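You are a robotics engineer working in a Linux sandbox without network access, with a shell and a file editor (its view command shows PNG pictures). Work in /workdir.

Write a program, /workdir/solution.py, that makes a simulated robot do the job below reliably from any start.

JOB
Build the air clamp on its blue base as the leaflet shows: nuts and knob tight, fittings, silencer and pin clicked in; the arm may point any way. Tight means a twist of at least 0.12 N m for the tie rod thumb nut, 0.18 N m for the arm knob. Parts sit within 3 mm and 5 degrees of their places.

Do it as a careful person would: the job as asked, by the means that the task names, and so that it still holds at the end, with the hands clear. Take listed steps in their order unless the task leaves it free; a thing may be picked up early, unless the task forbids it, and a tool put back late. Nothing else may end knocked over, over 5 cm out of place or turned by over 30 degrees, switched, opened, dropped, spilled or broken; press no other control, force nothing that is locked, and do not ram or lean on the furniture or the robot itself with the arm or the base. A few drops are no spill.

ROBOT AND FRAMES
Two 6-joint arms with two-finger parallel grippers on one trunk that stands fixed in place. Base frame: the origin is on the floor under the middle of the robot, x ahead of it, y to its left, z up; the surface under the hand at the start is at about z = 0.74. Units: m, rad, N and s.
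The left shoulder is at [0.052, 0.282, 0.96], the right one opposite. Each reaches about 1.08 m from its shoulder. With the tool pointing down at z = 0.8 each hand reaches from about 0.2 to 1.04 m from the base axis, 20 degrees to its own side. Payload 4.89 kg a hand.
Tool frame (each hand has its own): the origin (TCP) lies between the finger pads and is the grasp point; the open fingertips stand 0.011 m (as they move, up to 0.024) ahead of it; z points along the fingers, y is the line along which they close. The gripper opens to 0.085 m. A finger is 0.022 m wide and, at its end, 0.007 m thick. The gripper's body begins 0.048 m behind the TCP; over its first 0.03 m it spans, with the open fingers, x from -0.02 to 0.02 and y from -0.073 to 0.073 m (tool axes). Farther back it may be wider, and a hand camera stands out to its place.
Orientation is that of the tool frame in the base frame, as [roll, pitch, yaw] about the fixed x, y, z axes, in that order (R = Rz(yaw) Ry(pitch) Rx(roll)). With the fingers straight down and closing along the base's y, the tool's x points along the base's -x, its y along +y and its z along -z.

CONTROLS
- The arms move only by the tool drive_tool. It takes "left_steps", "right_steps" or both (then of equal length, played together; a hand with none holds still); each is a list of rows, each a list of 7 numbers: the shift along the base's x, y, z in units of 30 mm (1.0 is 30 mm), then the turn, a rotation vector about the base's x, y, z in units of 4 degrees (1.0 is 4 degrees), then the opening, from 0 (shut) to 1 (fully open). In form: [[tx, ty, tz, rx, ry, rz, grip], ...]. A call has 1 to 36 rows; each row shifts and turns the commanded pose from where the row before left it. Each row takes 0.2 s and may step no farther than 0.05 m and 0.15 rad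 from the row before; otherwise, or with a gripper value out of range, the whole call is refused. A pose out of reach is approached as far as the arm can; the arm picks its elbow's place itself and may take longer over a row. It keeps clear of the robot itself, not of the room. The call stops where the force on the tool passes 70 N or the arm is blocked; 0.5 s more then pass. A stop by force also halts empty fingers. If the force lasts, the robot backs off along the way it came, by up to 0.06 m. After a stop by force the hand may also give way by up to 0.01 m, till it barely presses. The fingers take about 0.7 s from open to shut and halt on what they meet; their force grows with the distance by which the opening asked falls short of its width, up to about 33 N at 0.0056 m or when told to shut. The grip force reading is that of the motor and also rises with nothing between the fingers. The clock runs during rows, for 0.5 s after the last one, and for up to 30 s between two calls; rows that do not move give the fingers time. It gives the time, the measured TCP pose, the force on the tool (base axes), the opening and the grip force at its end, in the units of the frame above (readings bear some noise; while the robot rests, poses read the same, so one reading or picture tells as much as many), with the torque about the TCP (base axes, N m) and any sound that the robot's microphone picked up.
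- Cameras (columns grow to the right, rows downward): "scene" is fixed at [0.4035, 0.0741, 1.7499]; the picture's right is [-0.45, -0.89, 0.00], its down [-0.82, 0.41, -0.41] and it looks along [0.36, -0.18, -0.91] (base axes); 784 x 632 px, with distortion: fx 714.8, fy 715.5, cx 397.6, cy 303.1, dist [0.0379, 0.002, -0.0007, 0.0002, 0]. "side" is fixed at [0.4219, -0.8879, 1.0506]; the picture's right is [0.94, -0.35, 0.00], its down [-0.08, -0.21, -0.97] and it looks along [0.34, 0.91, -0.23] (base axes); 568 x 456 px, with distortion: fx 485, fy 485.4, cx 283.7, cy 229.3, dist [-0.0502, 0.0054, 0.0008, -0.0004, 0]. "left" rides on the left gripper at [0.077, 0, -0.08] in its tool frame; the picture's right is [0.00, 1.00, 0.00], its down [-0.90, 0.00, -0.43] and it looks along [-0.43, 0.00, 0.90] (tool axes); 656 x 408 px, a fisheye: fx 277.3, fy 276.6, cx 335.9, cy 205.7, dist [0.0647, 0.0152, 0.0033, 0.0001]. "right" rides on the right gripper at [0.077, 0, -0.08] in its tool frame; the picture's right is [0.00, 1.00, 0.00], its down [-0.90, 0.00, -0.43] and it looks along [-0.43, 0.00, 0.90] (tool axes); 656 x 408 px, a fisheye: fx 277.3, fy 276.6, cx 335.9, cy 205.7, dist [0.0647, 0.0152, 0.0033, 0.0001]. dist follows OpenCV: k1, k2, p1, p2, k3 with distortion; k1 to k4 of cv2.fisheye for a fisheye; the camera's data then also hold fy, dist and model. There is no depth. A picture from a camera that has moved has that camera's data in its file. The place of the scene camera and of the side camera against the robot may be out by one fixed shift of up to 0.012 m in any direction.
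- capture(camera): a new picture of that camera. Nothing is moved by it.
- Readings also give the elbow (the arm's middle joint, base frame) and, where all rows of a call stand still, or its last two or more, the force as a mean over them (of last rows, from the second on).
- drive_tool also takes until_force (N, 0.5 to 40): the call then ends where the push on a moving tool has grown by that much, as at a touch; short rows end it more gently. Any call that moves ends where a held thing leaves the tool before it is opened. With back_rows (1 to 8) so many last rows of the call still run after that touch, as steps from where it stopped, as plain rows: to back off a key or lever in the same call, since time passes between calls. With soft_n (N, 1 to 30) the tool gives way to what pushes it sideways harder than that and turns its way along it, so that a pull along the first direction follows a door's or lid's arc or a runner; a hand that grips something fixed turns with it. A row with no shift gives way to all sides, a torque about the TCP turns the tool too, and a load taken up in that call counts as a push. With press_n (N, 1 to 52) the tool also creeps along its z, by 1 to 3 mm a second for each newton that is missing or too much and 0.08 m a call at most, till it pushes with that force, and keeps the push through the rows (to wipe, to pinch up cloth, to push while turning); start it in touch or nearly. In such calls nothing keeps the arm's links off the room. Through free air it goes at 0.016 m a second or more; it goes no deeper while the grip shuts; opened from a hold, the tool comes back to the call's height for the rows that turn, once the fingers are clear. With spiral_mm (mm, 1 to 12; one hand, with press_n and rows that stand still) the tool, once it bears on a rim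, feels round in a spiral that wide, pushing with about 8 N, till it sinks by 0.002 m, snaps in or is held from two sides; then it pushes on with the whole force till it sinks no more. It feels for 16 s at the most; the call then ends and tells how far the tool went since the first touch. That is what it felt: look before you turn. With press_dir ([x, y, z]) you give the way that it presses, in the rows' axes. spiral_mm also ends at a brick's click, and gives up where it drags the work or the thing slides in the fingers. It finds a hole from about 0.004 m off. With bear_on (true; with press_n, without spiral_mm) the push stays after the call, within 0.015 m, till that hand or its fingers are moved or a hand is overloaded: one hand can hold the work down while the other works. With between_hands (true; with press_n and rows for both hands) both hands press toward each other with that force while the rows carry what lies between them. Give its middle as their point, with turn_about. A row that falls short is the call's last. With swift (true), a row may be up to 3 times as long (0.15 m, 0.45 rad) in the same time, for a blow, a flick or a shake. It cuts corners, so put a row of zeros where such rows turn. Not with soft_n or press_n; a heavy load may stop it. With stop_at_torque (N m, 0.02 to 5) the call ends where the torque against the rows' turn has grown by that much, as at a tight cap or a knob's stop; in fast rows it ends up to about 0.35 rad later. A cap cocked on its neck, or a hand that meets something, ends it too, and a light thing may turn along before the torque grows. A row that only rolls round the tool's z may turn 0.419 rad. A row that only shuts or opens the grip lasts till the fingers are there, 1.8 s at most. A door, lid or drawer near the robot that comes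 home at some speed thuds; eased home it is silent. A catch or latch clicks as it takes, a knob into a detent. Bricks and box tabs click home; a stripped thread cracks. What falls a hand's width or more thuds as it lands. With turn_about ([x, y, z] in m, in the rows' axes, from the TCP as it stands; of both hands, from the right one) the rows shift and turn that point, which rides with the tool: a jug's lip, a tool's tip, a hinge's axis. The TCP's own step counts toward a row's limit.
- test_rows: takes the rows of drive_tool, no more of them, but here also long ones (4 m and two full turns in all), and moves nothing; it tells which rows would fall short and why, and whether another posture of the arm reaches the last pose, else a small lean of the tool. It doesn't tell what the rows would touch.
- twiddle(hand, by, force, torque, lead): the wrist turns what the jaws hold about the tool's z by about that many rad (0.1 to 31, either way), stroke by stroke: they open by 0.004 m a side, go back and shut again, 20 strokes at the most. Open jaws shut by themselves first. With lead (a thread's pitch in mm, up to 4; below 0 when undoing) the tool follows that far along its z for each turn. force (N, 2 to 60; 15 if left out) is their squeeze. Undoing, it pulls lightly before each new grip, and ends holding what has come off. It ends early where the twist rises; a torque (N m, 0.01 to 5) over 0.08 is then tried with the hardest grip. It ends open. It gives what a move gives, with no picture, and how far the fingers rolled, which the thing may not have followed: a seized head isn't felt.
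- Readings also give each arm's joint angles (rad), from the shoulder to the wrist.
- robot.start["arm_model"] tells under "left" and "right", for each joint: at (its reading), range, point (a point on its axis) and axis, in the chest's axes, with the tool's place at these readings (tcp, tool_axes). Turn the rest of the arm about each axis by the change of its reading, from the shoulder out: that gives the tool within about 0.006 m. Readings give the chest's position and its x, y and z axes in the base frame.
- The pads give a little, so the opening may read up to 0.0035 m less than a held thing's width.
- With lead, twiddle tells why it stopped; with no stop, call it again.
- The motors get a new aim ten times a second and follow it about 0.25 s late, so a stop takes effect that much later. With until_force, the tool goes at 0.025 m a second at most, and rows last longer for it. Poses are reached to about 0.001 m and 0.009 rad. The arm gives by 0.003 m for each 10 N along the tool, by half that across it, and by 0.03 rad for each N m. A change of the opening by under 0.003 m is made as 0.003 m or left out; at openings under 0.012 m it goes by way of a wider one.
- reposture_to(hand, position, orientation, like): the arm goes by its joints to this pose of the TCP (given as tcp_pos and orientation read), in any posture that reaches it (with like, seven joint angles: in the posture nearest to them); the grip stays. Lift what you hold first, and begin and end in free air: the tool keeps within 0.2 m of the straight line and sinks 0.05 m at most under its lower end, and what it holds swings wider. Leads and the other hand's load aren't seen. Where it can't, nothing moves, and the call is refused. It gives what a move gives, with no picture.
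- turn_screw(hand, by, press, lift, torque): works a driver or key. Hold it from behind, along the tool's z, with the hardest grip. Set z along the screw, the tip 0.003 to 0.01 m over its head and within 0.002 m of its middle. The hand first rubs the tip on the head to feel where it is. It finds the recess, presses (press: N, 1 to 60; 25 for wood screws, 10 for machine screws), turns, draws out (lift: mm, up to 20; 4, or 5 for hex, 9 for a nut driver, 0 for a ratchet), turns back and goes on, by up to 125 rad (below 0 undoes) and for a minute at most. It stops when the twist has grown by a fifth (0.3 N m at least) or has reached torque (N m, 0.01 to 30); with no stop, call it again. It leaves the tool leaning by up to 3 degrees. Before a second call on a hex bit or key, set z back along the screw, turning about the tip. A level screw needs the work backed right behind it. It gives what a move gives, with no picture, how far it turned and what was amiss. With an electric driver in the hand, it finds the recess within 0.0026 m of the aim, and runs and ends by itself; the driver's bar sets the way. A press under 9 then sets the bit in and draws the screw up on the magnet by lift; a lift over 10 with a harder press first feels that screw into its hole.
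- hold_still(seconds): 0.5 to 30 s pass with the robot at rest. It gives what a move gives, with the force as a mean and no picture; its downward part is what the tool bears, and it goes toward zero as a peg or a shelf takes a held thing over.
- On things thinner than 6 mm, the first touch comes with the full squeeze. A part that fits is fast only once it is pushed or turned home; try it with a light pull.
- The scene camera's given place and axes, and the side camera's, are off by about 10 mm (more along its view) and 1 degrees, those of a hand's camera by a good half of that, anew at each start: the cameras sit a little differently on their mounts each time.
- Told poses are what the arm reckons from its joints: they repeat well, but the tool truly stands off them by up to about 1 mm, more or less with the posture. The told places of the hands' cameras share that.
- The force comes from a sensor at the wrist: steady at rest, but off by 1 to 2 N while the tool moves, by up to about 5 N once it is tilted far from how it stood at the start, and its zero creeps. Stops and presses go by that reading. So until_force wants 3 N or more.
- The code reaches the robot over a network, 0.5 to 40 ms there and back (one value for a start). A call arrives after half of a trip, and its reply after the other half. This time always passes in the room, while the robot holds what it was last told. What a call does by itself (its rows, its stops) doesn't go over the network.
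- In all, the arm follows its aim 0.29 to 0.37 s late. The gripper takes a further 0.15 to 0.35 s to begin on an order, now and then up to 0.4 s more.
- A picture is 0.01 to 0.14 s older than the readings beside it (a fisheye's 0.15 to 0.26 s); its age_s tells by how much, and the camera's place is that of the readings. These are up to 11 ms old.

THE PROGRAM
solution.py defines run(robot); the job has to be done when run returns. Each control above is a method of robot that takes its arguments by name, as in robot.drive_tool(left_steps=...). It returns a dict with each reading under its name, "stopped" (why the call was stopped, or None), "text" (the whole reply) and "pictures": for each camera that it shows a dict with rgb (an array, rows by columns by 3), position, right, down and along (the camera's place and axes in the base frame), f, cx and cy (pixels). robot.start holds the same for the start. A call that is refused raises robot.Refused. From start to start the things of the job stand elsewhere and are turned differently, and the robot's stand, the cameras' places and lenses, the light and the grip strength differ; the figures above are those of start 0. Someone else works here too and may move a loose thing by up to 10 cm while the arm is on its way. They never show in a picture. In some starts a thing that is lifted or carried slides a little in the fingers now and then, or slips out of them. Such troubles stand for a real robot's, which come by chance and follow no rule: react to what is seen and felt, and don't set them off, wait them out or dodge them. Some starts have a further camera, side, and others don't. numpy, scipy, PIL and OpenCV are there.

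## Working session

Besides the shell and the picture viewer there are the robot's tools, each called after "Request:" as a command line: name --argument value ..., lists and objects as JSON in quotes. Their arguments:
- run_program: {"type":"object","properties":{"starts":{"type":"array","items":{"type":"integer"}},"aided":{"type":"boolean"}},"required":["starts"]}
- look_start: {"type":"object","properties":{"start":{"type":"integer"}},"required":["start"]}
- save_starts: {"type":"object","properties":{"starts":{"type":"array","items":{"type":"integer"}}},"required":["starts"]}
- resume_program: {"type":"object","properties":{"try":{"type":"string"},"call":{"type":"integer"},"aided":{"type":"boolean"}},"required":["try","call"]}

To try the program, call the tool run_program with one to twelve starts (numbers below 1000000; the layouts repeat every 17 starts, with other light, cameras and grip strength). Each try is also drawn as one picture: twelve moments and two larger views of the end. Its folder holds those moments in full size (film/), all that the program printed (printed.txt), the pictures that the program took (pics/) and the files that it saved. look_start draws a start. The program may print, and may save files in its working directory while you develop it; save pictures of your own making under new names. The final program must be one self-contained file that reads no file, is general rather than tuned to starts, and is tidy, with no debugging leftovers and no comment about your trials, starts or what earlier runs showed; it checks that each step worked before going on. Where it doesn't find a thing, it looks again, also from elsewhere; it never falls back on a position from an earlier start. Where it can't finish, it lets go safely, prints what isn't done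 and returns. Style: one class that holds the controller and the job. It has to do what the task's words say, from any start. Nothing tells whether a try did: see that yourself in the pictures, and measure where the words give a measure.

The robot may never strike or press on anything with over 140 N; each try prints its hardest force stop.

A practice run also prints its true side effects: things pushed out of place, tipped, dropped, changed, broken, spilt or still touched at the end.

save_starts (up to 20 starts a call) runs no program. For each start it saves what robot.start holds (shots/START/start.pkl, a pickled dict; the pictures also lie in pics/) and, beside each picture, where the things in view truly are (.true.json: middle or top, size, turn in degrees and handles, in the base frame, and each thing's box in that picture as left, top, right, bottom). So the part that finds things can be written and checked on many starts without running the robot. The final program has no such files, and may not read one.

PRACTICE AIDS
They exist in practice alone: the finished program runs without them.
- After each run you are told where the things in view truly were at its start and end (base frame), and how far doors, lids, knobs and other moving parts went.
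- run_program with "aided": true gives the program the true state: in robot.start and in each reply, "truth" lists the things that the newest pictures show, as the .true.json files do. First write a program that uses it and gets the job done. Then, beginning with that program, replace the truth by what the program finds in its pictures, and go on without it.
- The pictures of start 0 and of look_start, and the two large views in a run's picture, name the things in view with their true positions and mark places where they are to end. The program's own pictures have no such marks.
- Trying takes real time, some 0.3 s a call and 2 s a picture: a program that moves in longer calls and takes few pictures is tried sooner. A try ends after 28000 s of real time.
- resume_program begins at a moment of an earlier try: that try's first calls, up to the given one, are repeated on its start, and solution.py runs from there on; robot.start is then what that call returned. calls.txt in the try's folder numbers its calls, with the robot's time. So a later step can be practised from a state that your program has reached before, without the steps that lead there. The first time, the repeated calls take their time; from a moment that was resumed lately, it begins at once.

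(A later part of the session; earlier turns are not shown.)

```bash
            return
        if len(views) == 1:
            closer = self.circle(points_of(anchor).mean(0))
            return closer and self.follow_base(views + closer)
        for item in self.things:
            if item is self.base or item.state in ('built', 'inside'):
                item.place, item.axes = place + shift + twist @ (item.place - place), twist @ item.axes

    # ---------------------------------------------------------------- handling parts

    def reach_for(self, plan, pose):
        """Brings the open fingers down round a part."""
        self.travel(plan.hand, drawn_in(plan.hand, raised(pose, 0.03)), plan.hold.width + SPARE_OPENING)
        if not self.feel(plan.hand, pose, 4) and self.pose(plan.hand)[2] > pose[2] + 2.5 * MM:
            self.lose(plan.item)
            raise RuntimeError(f'the fingers met something over the {plan.item.kind}')

    def take(self, plan):
        """Looks at a part from just above, grips it and lifts it."""
        item, hand, hold, opening = plan.item, plan.hand, plan.hold, plan.hold.width + SPARE_OPENING
        self.note('plan', item.kind, item.place, plan.cost, hand, 'take', plan.take, 'put', plan.put, plan.short * 1000, 'aside', hold.aside)
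        self.travel(hand, self.clear_above(hand, raised(plan.take, 0.045), opening), opening)
        planned = heading(item)
        if not self.confirm(item, [self.look(hand)]):
            self.lose(item)
            raise RuntimeError(f'the {item.kind} is not where it was')
        self.reach_for(plan, grip_pose(hold, item, plan.take[3] + wrap(heading(item) - planned), plan.take[4]))
        self.set_fingers(hand, 0)
        self.note('gripped', item.kind, self.opening(hand) * 1000, hold.width * 1000)
        if not -4.5 * MM < self.opening(hand) - hold.width < 2 * MM:
            self.lose(item)
            raise RuntimeError(f'the fingers missed the {item.kind}')
        self.hold_on(plan)
        if not self.drive(hand, between(self.pose(hand), raised(self.pose(hand), 0.015), 5 * MM, 2)):
            raise RuntimeError(f'the {item.kind} does not come up')

    def hold_on(self, plan):
        """Reckons how a part sits in the fingers, which have centred it and turned it parallel to their pads."""
        item, (place, axes) = plan.item, self.tool(plan.hand)
        ahead = np.cross(axes[:, 1], item.axes[:, 2])
        ahead /= np.linalg.norm(ahead)
        item.axes = np.c_[ahead, axes[:, 1], np.cross(ahead, axes[:, 1])] @ turn(-plan.hold.yaw)
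        offset = (item.place - place) @ axes
        offset[1] = -plan.hold.aside
        self.held = SimpleNamespace(item=item, hand=plan.hand, hold=plan.hold, width=self.opening(plan.hand),
                                    offset=offset, axes=axes.T @ item.axes, seen=0)
        self.held.seen = self.slide_seen()

    def slide_seen(self):
        """How far below its reckoned place a picture shows the held part."""
        item, view = self.held.item, self.look(self.held.hand)
        self.track_held()
        level = item.place[2]
        self.study(item, view)
        self.search(item, [view], 0, 1, rises=MM * np.arange(-12, 3, 0.5))
        self.refine([item], [view], freedom=(0, 0, 3, 0, 0, 0), reaches=(1.5, 1.5))
        slide = level - item.place[2] if self.borne_out(item, [view]) >= 0.7 else self.held.seen
        self.note('slide', item.kind, slide * 1000, self.borne_out(item, [view]))
        self.track_held()
        return slide

    def allow_for_slide(self):
        seen = self.slide_seen()
        if seen - self.held.seen > MM:
            self.held.offset = self.held.offset - (seen - self.held.seen) * self.tool(self.held.hand)[1][2]

    def holding_at(self, place, pose):
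        """The hand's pose, turned as this one, that holds the held part's foot at a place."""
        return np.r_[place - tool_axes(pose) @ self.held.offset, pose[3:]]

    def release(self, hand):
        self.held = None
        self.set_fingers(hand, max(self.asked[hand], self.opening(hand) + 0.009))
        self.withdraw(hand)

    def free_spots(self, item):
        """Spots on the table to set a part down on: those with room and near at hand first."""
        spots = np.array(list(itertools.product(*(np.arange(low, high, 0.02) for low, high in STAGING_AREA.T))))
        room = cdist(spots, self.obstacles(item)[::3, :2]).min(1) - max(item.model.radius, item.model.height / 2)
        way = np.linalg.norm(spots - item.place[:2], axis=1) + np.linalg.norm(spots - self.base.place[:2], axis=1)
        return spots[np.argsort(way - 12 * np.minimum(room, 0.06))][:30]

    def set_down(self, yaw):
        """Puts the held part on a free spot: upright and turned to this yaw as far as the grip allows."""
        item, hand, hold = self.held.item, self.held.hand, self.held.hold
        cloud, (tilt, miss) = self.obstacles(item), resting_tilt(item, self.pose(hand))
        for spot in self.free_spots(item):
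            poses = [np.r_[0, 0, 0, yaw + hold.yaw + turned, tilt] for turned in range(0, 360, 15)]
            poses = [self.holding_at(resting(item.kind, (*spot, TABLE), tool_axes(pose) @ self.held.axes).place, pose)
                     for pose in poses]
            options = [(cost + abs(wrap(pose[3] - hold.yaw - yaw, item.model.period or 15)) / 15, pose)
                       for cost, pose in reachable(hand, poses, 0.02)]
            options.sort(key=lambda option: option[0])
            _, pose, short = self.cheapest(hand, options, hold.width + SPARE_OPENING, cloud, (0, 0.012, 0.03), 0.011)
            if pose is not None:
                self.note('set down', item.kind, pose, miss, short * 1000)
                self.travel(hand, drawn_in(hand, raised(pose, 0.02 + short)))
                self.feel(hand, raised(pose, -4 * MM), 3)
                rest = resting(item.kind, (*middle_of(item)[:2], TABLE), turn(heading(item)) if miss < 10 else item.axes)
                item.place, item.axes, item.state = rest.place, rest.axes, 'loose'
                return self.release(hand)
        raise RuntimeError(f'there is no free spot for the {item.kind}')

    def lower(self, step, target, plan):
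        """Lowers the held part along its guide; where it bears on a rim, it feels round for the way in.

        Tells whether the part has come far enough to be let go.
        """
        hand, item, force = plan.hand, plan.item, 8 if plan.item.kind in ('barrel', 'piston rod') else 4
        self.drive(hand, [self.holding_at(target.place + (step.top + 5 * MM) * UP, plan.put)])
        goal = self.holding_at(target.place + (plan.short or (-10 if step.finish else -3) * MM) * UP, plan.put)
        enough = max(2.5 * MM, step.fall + 1.5 * MM)
        for width in (2, 4, 0):
            self.feel(hand, goal, force)
            self.note('touch', item.kind, (item.place - target.place) * 1000, self.readings[hand + '_ft_force'], plan.short * 1000)
            if width and item.place[2] - target.place[2] >= enough:
                if self.press(hand, force, spiral_mm=width):
                    enough = max(enough, 8 * MM)
                self.note('spiral', item.kind, (item.place - target.place) * 1000, self.readings[hand + '_ft_force'])
                goal[:2] = self.pose(hand)[:2]
            if item.place[2] - target.place[2] < enough:
                if plan.short and self.pose(hand)[2] < goal[2] - MM:
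                    self.drive(hand, [goal])
                return True
        return False

    def lift_off(self, step, target):
        """Draws the held part up until it is clear of its guide."""
        hand, rise = self.held.hand, target.place[2] + step.top + 0.01 - self.held.item.place[2]
        self.feel(hand, raised(self.pose(hand), max(rise, MM)), 12)

    def insert(self, step, target, plan):
        """Brings the held part over its guide and lowers it. If it slips out there, it may well land in its place."""
        try:
            for _ in range(2):
                above = self.holding_at(target.place + (step.top + 0.012) * UP, plan.put)
                self.travel(plan.hand, drawn_in(plan.hand, above))
                self.allow_for_slide()
                if self.lower(step, target, plan):
                    return
                self.lift_off(step, target)
            raise RuntimeError(f'the {step.kind} does not go in')
        except RuntimeError:
            if self.held or np.linalg.norm((plan.item.place - target.place)[:2]) > 4 * MM:
                raise
            self.things.append(self.lost.pop())

    def check_seated(self, item):
        """Looks whether a part has reached its seat: from where the hand is, then from several sides."""
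        views = [self.look(self.at_work)]
        self.follow_base(views)
        seat = item.place
        for least in (0.8, 0.6):
            item.place = seat
            self.study(item, views[-1])
            self.search(item, views, 0.5 * MM, 0.5 * MM, rises=MM * np.arange(-4, 56))
            rise, worth = item.place[2] - seat[2], self.borne_out(item, views)
            self.note('seated', item.kind, rise * 1000, round(worth, 2))
            if worth >= least and rise < 4.5 * MM:
                item.place = seat
                return
            if least > 0.6:
                views += self.circle(seat)
        if worth < 0.6:
            self.lose(item)
        item.state, item.proof, self.placed = 'stuck', 0.5, None
        raise RuntimeError(f'the {item.kind} is not in its seat')

    def tighten(self, hand, item, pose):
        """Turns a nut or knob on slowly with the hardest grip. Tells whether it became tight."""
        torque = THREADS[item.kind][1]
        self.drive(hand, [pose])
        self.roll(hand, self.wind(hand) + 20)
        self.set_fingers(hand, 0)
        self.roll(hand, self.wind(hand) - 55, pace=2, stop_at_torque=torque)
        self.note('tighten', self.readings[hand + '_ft_torque'], self.wind(hand), self.opening(hand) * 1000, self.readings['stopped'])
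        return 'torque' in (self.readings['stopped'] or '') or self.readings[hand + '_ft_torque'][2] > 0.75 * torque

    def turn_down(self, plan):
        """Runs a nut or knob down its thread with a light grip, stroke by stroke, and tightens it."""
        hand, item, width, (lead, _) = plan.hand, plan.item, plan.hold.width, THREADS[plan.item.kind]
        level, sunk, travelled = self.wind(hand), 0.0, 0.0
        try:
            for _ in range(14):
                sink = min(travelled, 4 * MM) - sunk
                self.roll(hand, STROKE_END, sink=sink)
                sunk += sink
                self.set_fingers(hand, width - 3 * MM)
                if self.opening(hand) < width - 2.4 * MM:
                    self.lose(item)
                    raise RuntimeError(f'the {item.kind} is not on its thread')
                free = self.roll(hand, -STROKE_END, stop_at_torque=0.08)
                travelled += lead * (STROKE_END - self.wind(hand)) / 360
                self.note('stroke', travelled * 1000, self.opening(hand) * 1000, self.readings[hand + '_gripper_force'], self.readings[hand + '_ft_force'], self.readings[hand + '_ft_torque'])
                self.set_fingers(hand, width + 0.008)
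                if not free:
                    self.roll(hand, level)
                    if self.tighten(hand, item, raised(plan.take, -sunk)):
                        return
                    self.set_fingers(hand, width + 0.008)
            raise RuntimeError(f'the {item.kind} does not become tight')
        finally:
            self.set_fingers(hand, width + 0.008)
            self.roll(hand, level)

    @contextlib.contextmanager
    def arm_forked(self, hand):
        """Keeps a hand's open fingers on both sides of the arm meanwhile, so that it cannot turn with the knob."""
        arm = self.of_kind('arm')[0]
        pose = unwound(hand, np.r_[0, 0, 0, heading(arm) + 180, 60])
        pose[:3] = arm.place + 26 * MM * arm.axes[:, 0] + 4 * MM * UP - fingertip(0.025) * tool_axes(pose)[:, 2]
        outside = pose + np.r_[0.04 * arm.axes[:, 0] + 0.04 * UP, 0, 0]
        try:
            self.follow(hand, self.route(hand, outside, 0.05), 0.05)
            self.feel(hand, pose, 5)
            self.set_fingers(hand, 0.025)
            self.note('fork', (self.pose(hand) - pose)[:3] * 1000, self.opening(hand) * 1000, self.readings[hand + '_ft_force'])
            yield
        finally:
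            self.set_fingers(hand, 0.05)
            if np.linalg.norm((self.pose(hand) - pose)[:3]) < 0.05:
                self.follow(hand, [self.pose(hand), outside])
            self.park(hand)

    def screw(self, item):
        """Screws on a nut or knob that rests on its thread, with the hand as upright as its reach allows."""
        hands = (self.screwing_hand(),) if item.kind == 'knob' else tuple(SIDE)
        plans = (self.plan(item, hands=hands, tilts=[tilt], lift=2 * MM) for tilt in range(13))
        plan = next(filter(None, plans), None)
        if not plan:
            raise RuntimeError(f'no hand can turn the {item.kind}')
        self.note('screw', item.kind, plan.hand, plan.take)
        self.reach_for(plan, plan.take)
        other = next(hand for hand in SIDE if hand != plan.hand)
        with self.arm_forked(other) if item.kind == 'knob' else contextlib.nullcontext():
            self.turn_down(plan)
        self.withdraw(plan.hand)
        item.place = item.place - 6 * MM * UP

    def click(self, item):
        """Presses a push fit home with the shut fingertips."""
        if self.snapped:
            return
        height = item.model.height / MM
        plan = self.plan(item, holds=[grip(0, height, height + 0.5)])
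        if not plan:
            raise RuntimeError(f'no hand can press the {item.kind}')
        self.travel(plan.hand, drawn_in(plan.hand, raised(plan.take, 0.014)), 0)
        if self.feel(plan.hand, raised(plan.take, -7 * MM), 4):
            self.lose(item)
            raise RuntimeError(f'the {item.kind} is not in its hole')
        self.note('top', item.kind, (self.pose(plan.hand) - plan.take)[2] * 1000, plan.hand, plan.take)
        for force in (20, 26, 32):
            self.press(plan.hand, force)
            self.note('pressed', (self.pose(plan.hand) - plan.take)[:3] * 1000)
            if self.snapped:
                return self.withdraw(plan.hand)
        raise RuntimeError(f'the {item.kind} does not click in')

    # ---------------------------------------------------------------- the job

    def screwing_hand(self):
        """The hand that stands most upright over the base."""
        return min(SIDE, key=lambda hand: posture(hand, np.r_[self.base.place + 0.17 * UP, 0, 0]).stretch)

    def target_of(self, step):
        """A step's part in its place. The arm points away from the hand that screws the knob on."""
        target = thing(step.kind, self.base.place + self.base.axes @ step.at, self.base.axes, step.state)
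        if step.kind == 'arm':
            target.axes = turn(-100 * SIDE[self.screwing_hand()])
            target.place += 29 * MM * target.axes[:, 0]
        if step.kind == 'pin':
            arm = self.of_kind('arm')[0]
            target.place[:2] = (arm.place + 32 * MM * arm.axes[:, 0])[:2]
        return target

    def clear_shadow(self):
        """Sets out in front those parts that the finished stack would bar the way to."""
        for item in [item for item in self.things if item.state == 'loose' and item.place[2] < RACK_HOLES - MM]:
            last = max(index for index, step in enumerate(STEPS) if step.kind == item.kind)
            if np.linalg.norm(item.place - self.base.place) > 0.17 or item.place[0] < self.base.place[0] - 0.03:
                continue
            present, earlier = self.things, {step.kind for step in STEPS[:last]} - {item.kind}
            stack = [self.target_of(step) for step in STEPS[:last]]
            self.things = [other for other in present if other.kind not in earlier] + stack
            barred = not self.plan(item)
            self.things = present
            plan = barred and self.plan(item)
            if plan:
                self.note('shadowed', item.kind)
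                self.take(plan)
                self.set_down(heading(self.base))

    def best_plan(self, items, step=None):
        return min(filter(None, (self.plan(item, step) for item in items)), key=lambda plan: plan.cost, default=None)

    def make_way(self, items):
        """A plan to take away the loose neighbour that hems in one of these parts most."""
        def crowding(other):
            return self.gap(points_of(other), items)

        present, fallback = self.things, None
        others = [other for other in present if other.state == 'loose' and other.kind != items[0].kind]
        for plan in filter(None, map(self.plan, sorted(others, key=crowding)[:4])):
            self.things = [other for other in present if other is not plan.item]
            helps = self.best_plan(items)
            self.things, fallback = present, fallback or plan
            if helps:
                return plan
        return fallback

    def choose(self, step):
        """The plan for a step. Where no grip serves both for taking a part and for its place, as when it has
        fallen over or is hemmed in, the part or its neighbour is first set down on a free spot."""
        for _ in range(6):
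            items = self.of_kind(step.kind, 'stuck') or self.of_kind(step.kind, 'loose')
            plan = self.best_plan(filter(stands, items), step)
            if plan:
                return plan
            plan = self.best_plan(items) or self.make_way(items)
            if not plan:
                break
            self.take(plan)
            self.set_down(heading(self.target_of(step)))
        raise RuntimeError(f'no {step.kind} can be taken')

    def align_square(self, yaw):
        """Pinches the rod's square, which spins freely, and turns it to this yaw."""
        hand, rod = self.screwing_hand(), self.of_kind('piston rod')[0]
        bearing = posture(hand, np.r_[rod.place, 0, 0]).bearing
        yaw = bearing + wrap(yaw - bearing, 90)
        tilt = next(tilt for tilt in TILTS if within_reach(hand, raised(grip_pose(SQUARE_GRIP, rod, yaw, tilt), 0.005)))
        for turned in (0, 40, -35):
            first, last = (grip_pose(SQUARE_GRIP, rod, yaw + angle, tilt) for angle in (turned, 0))
            self.travel(hand, drawn_in(hand, raised(first, 0.03)), 0.024)
            self.feel(hand, first, 4)
            self.set_fingers(hand, 0)
            self.drive(hand, between(self.pose(hand), last, 5 * MM, 4), rest=2)
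            width = self.opening(hand)
            self.note('square', width * 1000)
            self.set_fingers(hand, 0.024)
            self.withdraw(hand)
            if 6 * MM < width < 9.6 * MM:
                return
        raise RuntimeError("the rod's square does not turn into line")

    def measure_arm(self):
        """Finds just where the arm points, now that it is clamped."""
        arm = self.of_kind('arm')[0]
        views = self.circle(arm.place)
        self.search(arm, views, 0.008, 0.001, np.arange(-12, 13, 2))
        self.refine([arm], views, reaches=(2, 1.5))
        self.note('arm', self.borne_out(arm, views), heading(arm), (arm.place - 29 * MM * arm.axes[:, 0] - self.base.place) * 1000)

    def bring(self, step):
        """Takes a part and lets it go in its place."""
        if step.kind == 'pin':
            self.measure_arm()
        target = self.target_of(step)
        if step.kind == 'arm' and not self.of_kind('arm', 'stuck'):
            self.align_square(heading(target))
        plan = self.choose(step)
        item, self.snapped = plan.item, False
        self.take(plan)
        if item.state == 'stuck':
            self.lift_off(step, target)
        self.insert(step, target, plan)
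        if step.finish and self.held:
            target.place[:2] = item.place[:2]
        item.place, item.axes, item.state, self.placed = target.place, target.axes, step.state, item
        self.release(plan.hand)

    def mount(self, step):
        """Brings a part to its place, makes it fast and checks it."""
        if not self.placed:
            self.bring(step)
        if step.finish:
            (self.screw if step.finish == 'screw' else self.click)(self.placed)
            self.follow_base([self.look(self.at_work)])
        else:
            self.check_seated(self.placed)

    def free_hand(self):
        """Sets down what is held, and draws the hand up."""
        if self.held:
            self.set_down(heading(self.base))
        elif self.at_work:
            self.release(self.at_work)

    def persist(self, action, *arguments):
        """Tries an action several times, and puts things right in between."""
        for attempt in range(TRIES):
            try:
                if attempt:
                    self.free_hand()
                while self.lost:
                    self.things.append(self.seek(self.lost[0].kind, self.lost[0].place))
                    self.lost.pop(0)
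                if attempt > 1 and self.base:
                    self.follow_base(self.circle(points_of(self.anchor()).mean(0)))
                return action(*arguments)
            except RuntimeError as trouble:
                self.note('TROUBLE', trouble)
                if attempt == TRIES - 1:
                    raise

    def stand_clear(self):
        """Lets go of everything and takes the hand to its side."""
        with contextlib.suppress(RuntimeError):
            self.free_hand()
        with contextlib.suppress(RuntimeError):
            if self.held:
                self.release(self.held.hand)
            if self.at_work:
                self.park(self.at_work)

    def prepare(self):
        self.persist(self.survey)
        self.persist(self.clear_shadow)

    def build(self):
        try:
            self.prepare()
            while self.done < len(STEPS):
                self.mark()
                self.persist(self.mount, STEPS[self.done])
                self.done, self.placed = self.done + 1, None
            print('The air clamp is built.')
        except RuntimeError as trouble:
            print(f'Stopped, as {trouble}. Not done:', ', '.join(step.kind for step in STEPS[self.done:]))
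        self.stand_clear()


def run(robot):
    ClampBuilder(robot).build()
E
python - <<'E'
import sys; sys.path.insert(0,'/workdir')
from ed import *
sub('a_model.py',"import itertools\n","import contextlib\nimport itertools\n","GIVE = 0.0003\n","GIVE = 0.0003\nTRIES = 7\n")
sub('/workdir/src/dev_tail.py',"""                item.model = MODELS[item.kind]
""","""                item.model = MODELS[item.kind]
                item.proof = getattr(item, 'proof', 1.0)

    def prepare(s):
        if not RESUME:
            super().prepare()
""","""    def height_seen(s, item, view):
        s.note('truth-est', s.true_of(item))
        return super().height_seen(item, view)
""","","'NOT SEATED', 'NOT TIGHT', 'NO CLICK')","'fallen_')")
E
python mk.py; python -m pyflakes solution.py 2>/dev/null | head
```

```text
1727 lines
```

```bash
cd /workdir; ls; wc -l src/parts/*; cat src/parts/a_model.py
```

```text
ba.pkl
cal_all.pkl
cal_l0.pkl
cal_r0.pkl
devbase.py
devfull.py
dims.pkl
dv.py
ed.py
efit.py
fallen.pkl
kin.py
lg.sh
lib.py
mk.py
mon.sh
mont.py
pics
rect.py
runs
shots
solution.py
src
start0
t1.py
t2.py
t3.py
t4.py
t5.py
t6.py
t7.py
t8.py
u1.py
u2.py
u3.py
u4.py
u5.py
u6.py
u7.py
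u8.py
u9.py
v
w1.py
x1.py
x10.py
x2.py
x3.py
x4.py
x5.py
x6.py
x7.py
x8.py
x9.py
  463 src/parts/a_model.py
  159 src/parts/b_init.py
  158 src/parts/c_vision.py
  164 src/parts/d_find.py
   99 src/parts/e_plan.py
  578 src/parts/f_job.py
 1621 total
"""Builds the air clamp on its blue base with two arms.

The parts are found in the hand cameras' pictures by fitting solid models to edges and colours. Each
part is gripped, carried and lowered under force guard, and checked in its place before the next one.
Lengths are in m, except in the models' definitions (mm). A hand's pose is [x, y, z, yaw, tilt]: the
fingers lean by tilt degrees from straight down toward the heading yaw, and close on a level line.
"""
import contextlib
import itertools
from types import SimpleNamespace

import cv2
import numpy as np
from scipy.ndimage import gaussian_filter1d
from scipy.optimize import least_squares
from scipy.spatial.distance import cdist
from scipy.spatial.transform import Rotation

MM = 0.001
TABLE = 0.74
UP = np.array([0.0, 0.0, 1.0])
SIDE = {'left': 1, 'right': -1}
FULL_OPENING = 0.085
MOST_STRETCH = 0.807
MOST_ROLL = 168
GIVE = 0.0003
TRIES = 7
CAMERA_PLACE = np.array([0.077, 0.0, -0.0795])
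CAMERA_AXES = Rotation.from_euler('xyz', [-25.5, 0, 90], degrees=True).as_matrix()

# Colours as logarithms against the table's: (red - green, blue - green, brightness) and their spreads.
COLOURS = {
    'blue': ((-0.55, 0.47, -0.65), (0.25, 0.16, 0.55)),
    'azure': ((-0.25, 0.28, -0.55), (0.15, 0.14, 0.55)),
    'green': ((-0.5, -0.38, -0.33), (0.17, 0.14, 0.45)),
    'yellow': ((0.16, -1.1, -0.2), (0.12, 0.38, 0.45)),
    'red': ((0.7, -0.07, -0.7), (0.3, 0.11, 0.6)),
    'brass': ((0.135, -0.44, -0.55), (0.09, 0.18, 0.55)),
    'orange': ((0.29, -0.43, -0.45), (0.12, 0.2, 0.45)),
    'black': ((0.01, -0.01, -1.15), (0.09, 0.09, 0.42)),
    'hole': ((0.0, 0.0, -1.6), (0.2, 0.2, 0.9)),
    'white': ((0.03, -0.04, 0.33), (0.06, 0.06, 0.21)),
    'grey': ((-0.01, -0.04, -0.25), (0.06, 0.07, 0.45)),
}


def turn(degrees, axis=UP):
    return cv2.Rodrigues(np.radians(degrees) * np.asarray(axis, float))[0]


def block(colour, z0, z1, half_x, half_y, at=(0, 0), bore=0, holes=(), squares=()):
    """An upright box with a central bore and further holes (x, y, half width)."""
    return SimpleNamespace(colour=colour, z0=z0, z1=z1, half=(half_x, half_y), radii=None, at=at,
                           bore=bore, holes=holes, squares=squares)


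def disc(colour, z0, z1, radius, at=(0, 0), bore=0, top_radius=None):
    """An upright cylinder or cone with a central bore."""
    radii = radius, top_radius or radius
    return SimpleNamespace(colour=colour, z0=z0, z1=z1, half=(min(radii),) * 2, radii=radii, at=at, bore=bore,
                           holes=(), squares=())


def spread(low, high, step, most=99):
    """The middles of equal pieces of about this step between low and high."""
    count = int(np.clip(round((high - low) / step), 1, most))
    return low + (np.arange(count) + 0.5) * (high - low) / count


def circle(x, y, z, radius, step=2.5):
    """Points and tangents along a level circle."""
    angle = spread(0, 2 * np.pi, min(step / radius, 0.7), 36)
    cos, sin = np.cos(angle), np.sin(angle)
    return np.c_[x + radius * cos, y + radius * sin, z + 0 * cos, -sin, cos, 0 * cos]


def line(start, end, step=3.0, most=20):
    """Points and tangents along a straight line."""
    start, way = np.array(start, float), np.subtract(end, start)
    length = np.linalg.norm(way)
    along = spread(0, length, step, most)[:, None] / length
    return np.hstack([start + along * way, np.tile(way / length, (len(along), 1))])


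def corners(x, y, half_x, half_y):
    return [(x + i * half_x, y + j * half_y) for i, j in ((-1, -1), (1, -1), (1, 1), (-1, 1))]


def rectangle(x, y, z, half_x, half_y):
    ends = corners(x, y, half_x, half_y)
    return np.vstack([line((*a, z), (*b, z)) for a, b in zip(ends, ends[1:] + ends[:1])])


def solid_edges(solid):
    (x, y), levels = solid.at, (solid.z0, solid.z1)
    if solid.radii:
        edges = [circle(x, y, z, radius) for z, radius in zip(levels, solid.radii)]
    else:
        edges = [rectangle(x, y, z, *solid.half) for z in levels]
        edges += [line((*at, solid.z0), (*at, solid.z1)) for at in corners(x, y, *solid.half)]
    for z in levels:
        edges += [circle(u, v, z, radius) for u, v, radius in [*solid.holes, (x, y, solid.bore)] if radius]
        edges += [rectangle(u, v, z, half, half) for u, v, half in solid.squares]
    return np.vstack(edges)


def solid_skin(solid, step):
    """Points spread over a solid's faces, clear of its edges and holes."""
    (x, y), (half_x, half_y) = solid.at, solid.half
    heights = spread(solid.z0, solid.z1, step)
    if solid.radii:
        widths = np.interp(heights, (solid.z0, solid.z1), solid.radii)
        sides = np.vstack([circle(x, y, z, radius, step) for z, radius in zip(heights, widths)])
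        ends = np.vstack([circle(x, y, z, radius, step) for z, outer in zip((solid.z0, solid.z1), solid.radii)
                          for radius in spread(solid.bore, outer, step)])
        return np.vstack([sides, ends])[:, :3]
    xs, ys = x + spread(-half_x, half_x, step), y + spread(-half_y, half_y, step)
    ends = np.array(list(itertools.product(xs, ys, (solid.z0, solid.z1))))
    for u, v, radius in [*solid.holes, *solid.squares, (x, y, solid.bore)]:
        ends = ends[np.hypot(ends[:, 0] - u, ends[:, 1] - v) > 1.15 * radius]
    return np.vstack([ends, list(itertools.product((x - half_x, x + half_x), ys, heights)),
                      list(itertools.product(xs, (y - half_y, y + half_y), heights))])


def solid_table(solids):
    """One row per solid: middle, half sizes, outer radius and bore radius."""
    return MM * np.array([[*s.at, (s.z0 + s.z1) / 2, *s.half, (s.z1 - s.z0) / 2,
                           s.half[0] if s.radii else 1e3, s.bore] for s in solids])


def model(*solids, period=0, step=4.0):
    """A thing's shape about the middle of its foot. It looks the same after a turn by period degrees (0: round).

    The cloud covers all of it, the skin what has a known colour. Fallen over, it is tipped by lying degrees.
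    """
    edges = np.vstack([solid_edges(solid) for solid in solids if solid.colour != 'mirror']) * ([MM] * 3 + [1] * 3)
    skins = [MM * solid_skin(solid, step) for solid in solids]
    skin = np.vstack(skins)
    colours = np.concatenate([[solid.colour] * len(points) for solid, points in zip(solids, skins)])
    cloud = np.vstack([skin] + [MM * solid_edges(solid)[:, :3] for solid in solids])
    coloured = np.flatnonzero(np.isin(colours, list(COLOURS)))
    coloured = coloured[np.linspace(0, len(coloured) - 1, min(len(coloured), 150)).astype(int)]
    lying = min(range(60, 121), key=lambda tip: ((skin.mean(0) - cloud) @ turn(tip, (0, 1, 0))[2]).max())
    return SimpleNamespace(solids=solids, table=solid_table(solids), edges=edges, skin=skin[coloured],
                           colours=colours[coloured], cloud=cloud, period=period, height=cloud[:, 2].max(),
                           radius=np.hypot(cloud[:, 0], cloud[:, 1]).max(), middle=skin[coloured].mean(0) * UP,
                           lying=lying)


TIE_RODS = corners(0, 0, 19, 36)
PORTS = [(-51, 0), (-51, 34), (-51, -34)]
ROD_HOLES = [(x, y, 3.25) for x, y in TIE_RODS]
MODELS = {
    'base': model(block('mirror', 0, 10, 59, 64, at=(-15, 0)),
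                  block('blue', 10, 25.8, 45.5, 46, at=(-18.7, 0), holes=[(x, y, 4.1) for x, y in PORTS]),
                  disc('steel', 26, 32, 6.2), *[disc('mirror', 26, 111, 3, at=at) for at in TIE_RODS], period=360),
    'gasket': model(block('green', 0, 3, 27, 45.9, bore=20.2, holes=ROD_HOLES), period=180),
    'barrel': model(block('grey', 0, 50, 27, 45.9, bore=19.8, holes=ROD_HOLES), period=180),
    'head': model(block('blue', 0, 17.8, 26.9, 45.9, bore=10.2, holes=ROD_HOLES), period=180),
    'buffer ring': model(disc('yellow', 0, 7.7, 13.8, bore=7.35)),
    'piston ring': model(disc('red', 0, 7.7, 17.9, bore=7.45)),
    'wiper': model(disc('black', 0, 7.4, 11.9, bore=7.3)),
    'bush': model(disc('brass', 0, 17, 9.8, bore=7.3), disc('brass', 17, 23.7, 14, bore=7.3)),
    'piston rod': model(disc('brass', 0, 13.7, 19.3), disc('steel', 14, 94, 6.9),
                        disc('mirror', 94, 106.5, 5.5), disc('steel', 106.5, 119, 3.9)),
    'nut': model(disc('grey', 0, 21.8, 7.75, bore=3.05)),
    'knob': model(disc('black', 0, 5.7, 8.6, bore=4.1), disc('black', 5.7, 17.7, 13.3, bore=4.1)),
    'arm': model(block('red', 0, 13.8, 42.8, 10.85, holes=[(32, 0, 4.15)], squares=[(-29, 0, 4.65)]),
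                 block('label', 13.4, 14.15, 13.3, 6.3, at=(4.3, 0)), period=360),
    'pin': model(disc('steel', 0, 25, 4), disc('white', 25, 41, 8)),
    'fitting': model(disc('steel', 0, 9, 3.9), disc('steel', 9, 25.2, 7.5), disc('azure', 25.2, 30.5, 6.7, bore=2.6)),
    'silencer': model(disc('steel', 0, 9, 3.9), disc('orange', 9, 21, 6.9), disc('orange', 21, 37, 6.9, top_radius=4.4)),
    'gasket rack': model(block('black', 0, 4, 78, 34), *[block('black', 4, 13.5, 78, 4, at=(0, y)) for y in (-30, 30)],
                         period=180, step=6),
    'fitting rack': model(block('black', 0, 30, 78, 14), block('mirror', 0, 7, 98, 10), period=180, step=6),
    'leaflet': model(block('white', -2, 0, 148, 210, at=(148, 0)), block('mirror', -120, -2, 148, 220, at=(148, 0)),
                     period=360, step=14),
}

# What gives a thing away from above: a colour at a height, between two radii (mm).
SIGNS = {
    'base': ('blue', 26, 0, 55), 'leaflet': ('white', 60, 0, 60), 'gasket': ('green', 3, 20, 40),
    'head': ('blue', 18, 10, 40), 'arm': ('red', 14, 14, 44), 'buffer ring': ('yellow', 8, 7, 14),
    'piston ring': ('red', 8, 7, 18), 'silencer': ('orange', 28, 0, 6), 'fitting': ('azure', 30, 0, 7),
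    'piston rod': ('brass', 14, 7, 19), 'bush': ('brass', 24, 7, 14), 'barrel': ('hole', 50, 0, 19),
    'knob': ('black', 18, 0, 13), 'wiper': ('black', 7, 0, 12), 'pin': ('white', 41, 0, 8),
    'nut': ('hole', 22, 0, 3),
}
ONE_WAY_UP = ('bush', 'knob', 'pin', 'fitting', 'silencer', 'arm', 'piston rod')
ROUGHLY_MODELLED = ('piston rod', 'knob', 'fitting', 'silencer', 'pin', 'gasket rack', 'fitting rack', 'leaflet')
LEAFLET_LEAN = 57
RACK_TOP = TABLE + 14 * MM
RACK_HOLES = TABLE + 21 * MM
WORK_AREA = np.array([[0.5, -0.68], [1.16, 0.62]])
STAGING_AREA = np.array([[0.66, -0.4], [0.8, 0.34]])

# The loose parts in the order in which they are looked for, with the level that they stand at.
FEET = {'gasket': RACK_TOP, 'silencer': RACK_HOLES, 'fitting': RACK_HOLES, **dict.fromkeys(
    ('head', 'arm', 'buffer ring', 'piston ring', 'piston rod', 'bush', 'barrel', 'knob', 'wiper', 'pin', 'nut'), TABLE)}

# Views of a spot: the hand's yaw against its arm's bearing, its tilt, and the camera's height over the spot.
RING = ((-150, -25, 0.235), (-95, -5, 0.215), (-50, 15, 0.195), (0, 25, 0.175), (0, 0, 0.215), (50, 15, 0.195),
        (95, -5, 0.215), (150, -25, 0.235))
GLANCES = ((0, 0, 0.2), (60, 5, 0.2), (-60, 5, 0.2))


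def grip(width, low, top, yaw=0, aside=0):
    """Where the fingers take a part: its width there, the heights of the fingertips and of the face's top,
    the hand's yaw against the part, and the offset of the fingers' middle along their closing line."""
    return SimpleNamespace(width=width * MM, low=low * MM, top=top * MM, yaw=yaw, aside=aside * MM)


GRIPS = {
    'buffer ring': [grip(27.8, 1.2, 8)], 'piston ring': [grip(35.8, 1.2, 8)], 'wiper': [grip(23.8, 1.2, 7.5)],
    'gasket': [grip(54, -5, 3, 90)], 'head': [grip(54, 2, 18, 90)],
    'barrel': [grip(54, 24, 50, 90), grip(29.4, 32, 50, 0, 31.2), grip(29.4, 32, 50, 0, -31.2)],
    'piston rod': [grip(14, 68, 94)], 'bush': [grip(28, 17.2, 24)], 'nut': [grip(15.7, 11, 22)],
    'knob': [grip(27.4, 6.5, 18)], 'arm': [grip(21.8, 2, 14), grip(21.8, 2, 14, 180)],
    'pin': [grip(16, 27, 41)], 'fitting': [grip(15, 12, 25)], 'silencer': [grip(13.8, 11.5, 21)],
}
SQUARE_GRIP = grip(8.8, 96, 106.5)
SPARE_OPENING = 0.013
TILTS = (0, 3, 5, 7, 10, 14, 18, 22, 26, 30, 34, 38, 42, 46, -5, -10, -16, -22, -28, -34, -40, -46, -52, -58)

# Threads: their lead and the twist (N m) that they are tightened with. A stroke ends at this angle of the last joint.
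THREADS = {'nut': (1 * MM, 0.27), 'knob': (1.25 * MM, 0.36)}
STROKE_END = 155


def step(kind, seat, top, at=(0, 0), fall=0, finish=None, state='built'):
    """One part's way in, as heights of its foot over the table (mm): where it rests and where it first meets
    what guides it; and how far it may slide down by itself."""
    return SimpleNamespace(kind=kind, at=MM * np.r_[at, seat], top=(top - seat) * MM, fall=fall * MM, finish=finish,
                           state=state)


STEPS = [
    step('buffer ring', 26, 32, fall=2), step('gasket', 26, 111, fall=50), step('barrel', 29, 111, fall=20),
    step('piston rod', 34, 111, fall=5, state='inside'), step('piston ring', 48, 154, fall=48, state='inside'),
    step('buffer ring', 56, 154, fall=40, state='inside'), step('gasket', 79, 154, fall=20),
    step('head', 82, 154, fall=10), step('bush', 84, 154, fall=10), step('wiper', 108, 154, fall=8),
    *[step('nut', 106, 111, at=at, finish='screw') for at in TIE_RODS],
    step('arm', 128, 154, fall=3), step('knob', 149, 154, finish='screw'),
    step('silencer', 18, 26, at=PORTS[0], finish='click'),
    *[step('fitting', 18, 26, at=at, finish='click') for at in PORTS[1:]],
    step('pin', 118, 142, finish='click'),
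]


def wrap(degrees, period=360):
    return (degrees + period / 2) % period - period / 2


def thing(kind, place, axes=np.eye(3), state='loose'):
    """A thing in the scene. It counts as still there while a picture bears it out by at least its proof."""
    return SimpleNamespace(kind=kind, model=MODELS[kind], place=np.array(place, float), axes=np.array(axes),
                           state=state, proof=1.0)


def resting(kind, spot, axes):
    """A thing with these axes on a surface, its middle over a spot."""
    item = thing(kind, np.zeros(3), axes)
    item.place = spot - np.r_[middle_of(item)[:2], points_of(item)[:, 2].min()]
    return item


def points_of(item):
    return item.model.cloud @ item.axes.T + item.place


def middle_of(item):
    return item.place + item.axes @ item.model.middle


def heading(item):
    """A thing's turn about the upright. One that has fallen over points its foot that way."""
    return np.degrees(np.arctan2(-item.axes[0, 1], item.axes[1, 1]))


def stands(item):
    return item.axes[2, 2] > np.cos(np.radians(5))


def lies(item):
    return abs(item.axes[2, 2]) < np.cos(np.radians(45))


def fingertip(opening):
    """How far the fingertips stand ahead of the TCP."""
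    return 0.024 - 0.05715 * (1 - np.sqrt(1 - (opening / 0.1143 - 0.1) ** 2))


def gripper_table(opening, shorter=0):
    """The hand as solids in its tool frame: body, wrist, camera, its bracket, links and, last, the fingers."""
    half, tip = opening / MM / 2, fingertip(opening) / MM
    solids = [block('black', -78, -38, 22, 73), disc('black', -200, -78, 42),
              block('black', -120, -70, 25, 25, at=(90, 0)), block('black', -130, -80, 63, 20, at=(3, 0))]
    solids += [block('black', -48, tip - 36, 19.5, 14, at=(0, side * (half + 18))) for side in (-1, 1)]
    solids += [block('black', tip - 38, tip - shorter / MM, 11, 3.75, at=(0, side * (half + 3.75))) for side in (-1, 1)]
    return solid_table(solids)


def distance(table, points):
    """The signed distance of each point from the nearest of some solids, in their frame."""
    offset = np.abs(points[:, None] - table[:, :3])
    radial = np.hypot(offset[..., 0], offset[..., 1])
    beyond = offset - table[:, 3:6]
    beyond[..., 0] = np.maximum(beyond[..., 0], np.where(table[:, 7] > 0, table[:, 7] - radial, -1))
    outside = np.linalg.norm(np.maximum(beyond, 0), axis=2) + np.minimum(beyond.max(2), 0)
    return np.maximum(outside, radial - table[:, 6]).min(1)


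def hidden(table, points, eye, grow):
    """Which points some solids, grown by a margin, hide from the eye; all in the solids' frame."""
    start, ray = points[:, None] - table[:, :3], (eye - points + 1e-9)[:, None]
    near, far = (-table[:, 3:6] - grow - start) / ray, (table[:, 3:6] + grow - start) / ray
    level = (ray[..., :2] ** 2).sum(2)
    middle = -(start * ray)[..., :2].sum(2) / level
    miss = ((start + middle[..., None] * ray)[..., :2] ** 2).sum(2)
    outer = np.sqrt(np.maximum((table[:, 6] + grow) ** 2 - miss, 0) / level)
    inner = np.sqrt(np.maximum(np.maximum(table[:, 7] - grow, 0) ** 2 * (table[:, 7] > 0) - miss, 0) / level)
    enter = np.maximum(np.minimum(near, far).max(2), np.maximum(middle - outer, 0))
    leave = np.minimum(np.maximum(near, far).min(2), np.minimum(middle + outer, 1))
    return ((leave > enter) & ((enter < middle - inner) | (leave > middle + inner))).any(1)


def outline(item, eye):
    """Points and tangents of a thing's edges and of its round solids' rims as seen from the eye."""
    local = (eye - item.place) @ item.axes / MM
    edges = [item.model.edges]
    for solid in item.model.solids:
        x, y = local[:2] - solid.at
        if solid.radii and solid.colour != 'mirror' and np.hypot(x, y) > 2 * solid.radii[0]:
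            for side in (-1, 1):
                angle = np.arctan2(y, x) + side * np.arccos(solid.radii[0] / np.hypot(x, y))
                ends = [(solid.at[0] + radius * np.cos(angle), solid.at[1] + radius * np.sin(angle), z)
                        for radius, z in zip(solid.radii, (solid.z0, solid.z1))]
                edges.append(line(*ends, most=12) * ([MM] * 3 + [1] * 3))
    edges = np.vstack(edges)
    return edges[:, :3] @ item.axes.T + item.place, edges[:, 3:] @ item.axes.T


def tool_axes(pose):
    (cos_y, cos_t), (sin_y, sin_t) = np.cos(np.radians(pose[3:5])), np.sin(np.radians(pose[3:5]))
    return np.array([[-cos_y * cos_t, -sin_y, cos_y * sin_t], [-sin_y * cos_t, cos_y, sin_y * sin_t],
                     [-sin_t, 0, -cos_t]])


def posture(hand, pose):
    """The arm at a pose: its stretch from the shoulder, its bearing, its last joint's angle, and its links."""
    side, (_, closing, fingers) = SIDE[hand], tool_axes(pose).T
    shoulder, wrist = np.array([0.06, 0.42 * side, 0.96]), pose[:3] - 0.242 * fingers
    x, y = (wrist - shoulder)[:2]
    bearing = np.arctan2(y, x) + side * np.arcsin(0.1333 / max(np.hypot(x, y), 0.14))
    ahead, across = np.array([[np.cos(bearing), np.sin(bearing), 0], [-np.sin(bearing), np.cos(bearing), 0]])
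    link = ahead * -fingers[2] + UP * (fingers @ ahead)
    link /= np.linalg.norm(link)
    knuckle = wrist - 0.0997 * link
    forearm = knuckle + side * 0.1333 * across
    stretch = np.linalg.norm(forearm - shoulder)
    out, part = (forearm - shoulder) / stretch, (0.425 ** 2 - 0.392 ** 2 + stretch ** 2) / (2 * stretch)
    elbow = shoulder + part * out + np.sqrt(max(0.425 ** 2 - part ** 2, 0)) * (UP * (out @ ahead) - ahead * out[2])
    turned = pose[3] - np.degrees(bearing)
    roll = np.degrees(np.arctan2(-link @ closing, -link @ tool_axes(pose)[:, 0]))
    return SimpleNamespace(stretch=stretch, ahead=ahead, bearing=np.degrees(bearing), roll=turned + wrap(roll - turned),
                           joints=np.array([elbow, forearm, knuckle, wrist]))


def within_reach(hand, pose):
    arm = posture(hand, pose)
    return 0.3 < arm.stretch <= MOST_STRETCH + MM and abs(arm.roll) < MOST_ROLL


def drawn_in(hand, pose):
    """The pose, drawn toward the shoulder as far as the arm's length demands."""
    pose = np.array(pose, float)
    for _ in range(8):
        arm = posture(hand, pose)
        if arm.stretch <= MOST_STRETCH + MM:
            break
        pose[:3] -= arm.ahead * (arm.stretch - MOST_STRETCH)
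    return pose


def unwound(hand, pose):
    """The pose with the one of its equal yaws that the last joint reaches."""
    pose = np.array(pose, float)
    pose[3] -= 360 * round(posture(hand, pose).roll / 360)
    return pose


def reachable(hand, poses, rise):
    """Those of some poses that the arm reaches, also when raised by rise; each with its cost, best first."""
    options = []
    for pose in (unwound(hand, pose) for pose in poses):
        if within_reach(hand, raised(pose, rise)) and within_reach(hand, pose):
            arm = posture(hand, raised(pose, rise))
            options.append((0.6 * (arm.roll / 120) ** 2 + 15 * max(arm.stretch - 0.78, 0), pose))
    return sorted(options, key=lambda option: option[0])


def grip_pose(hold, item, yaw, tilt):
    """The hand's pose for a grip, reckoned from the fingertips' lowest corner. On a standing part, that goes
    the nearer to the part's axis the more the hand tilts, so that the pads still bear on a flat part."""
    pose = np.r_[item.place, yaw, tilt]
    axes, lean = tool_axes(pose), np.radians(abs(tilt))
    sign, ends = 1 if tilt >= 0 else -1, item.place + np.outer((hold.low, hold.top), item.axes[:, 2])
    if lies(item):
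        corner = ends.mean(0) + 4 * MM * axes[:, 2] + sign * 11 * MM * axes[:, 0]
        corner[2] = max(corner[2], points_of(item)[:, 2].min() + 0.7 * MM)
    else:
        face = hold.top - hold.low
        back = np.clip(0.17 * face / max(np.tan(lean), 1e-6), min(face, 2 * MM), 11 * MM * np.cos(lean))
        corner = ends.mean(0) - sign * back * turn(yaw)[:, 0] + hold.aside * axes[:, 1]
        corner[2] = max(ends[:, 2].min(), TABLE + np.clip(hold.low, -1.2 * MM, 0.7 * MM))
    pose[:3] = corner - sign * 11 * MM * axes[:, 0] - fingertip(hold.width) * axes[:, 2]
    return pose


def grip_poses(hand, item, hold, tilt, rise):
    yaws = heading(item) + hold.yaw + np.arange(0, 360, item.model.period or (180 if lies(item) else 15))
    return reachable(hand, [grip_pose(hold, item, yaw, tilt) for yaw in yaws], rise)


def resting_tilt(item, pose):
    """The hand's tilt for setting down a part that it holds from this pose, and how poor the outcome is.

    Best is to stand the part up; next best is to lay it on its side, from where a second grip can do that.
    """
    tilts = np.arange(-60, 45)
    axis = item.axes[:, 2] @ tool_axes(pose)
    tips = np.degrees(np.arccos(np.clip([tool_axes(np.r_[pose[:4], tilt])[2] @ axis for tilt in tilts], -1, 1)))
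    misses = np.min([tips, abs(tips - item.model.lying) + 10, 200 - tips], axis=0)
    return tilts[misses.argmin()], misses.min()


def between(start, end, step, angle, eased=False):
    """Poses from after start up to end, no more than a step and an angle apart."""
    way = end - start
    count = max(np.linalg.norm(way[:3]) / step, np.linalg.norm(way[3:]) / angle)
    shares = np.linspace(0, 1, int(np.ceil(count * (1.5 if eased else 1))) + 1)[1:]
    return list(start + np.outer(shares ** 2 * (3 - 2 * shares) if eased else shares, way))


def raised(pose, rise):
    return pose + np.array([0, 0, rise, 0, 0])


def colour_match(tones, colour, shaded=False):
    """How well table-relative tones fit a colour, from 0 to 1. In deep shade it is darker and paler."""
    middle, width = np.float32(COLOURS[colour])
    if shaded:
        middle, width = middle * (0.8, 0.8, 1) - (0, 0, 0.8), width * (1, 1.3, 2)
    return np.exp(-0.5 * (((tones - middle) / width) ** 2).sum(-1))


def sample(image, pixels):
    """The image's values at the nearest pixels."""
    columns = np.clip(np.rint(pixels[..., 0]).astype(np.intp), 0, image.shape[1] - 1)
    rows = np.clip(np.rint(pixels[..., 1]).astype(np.intp), 0, image.shape[0] - 1)
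    return image.reshape(-1, *image.shape[2:]).take(rows * image.shape[1] + columns, axis=0)
```

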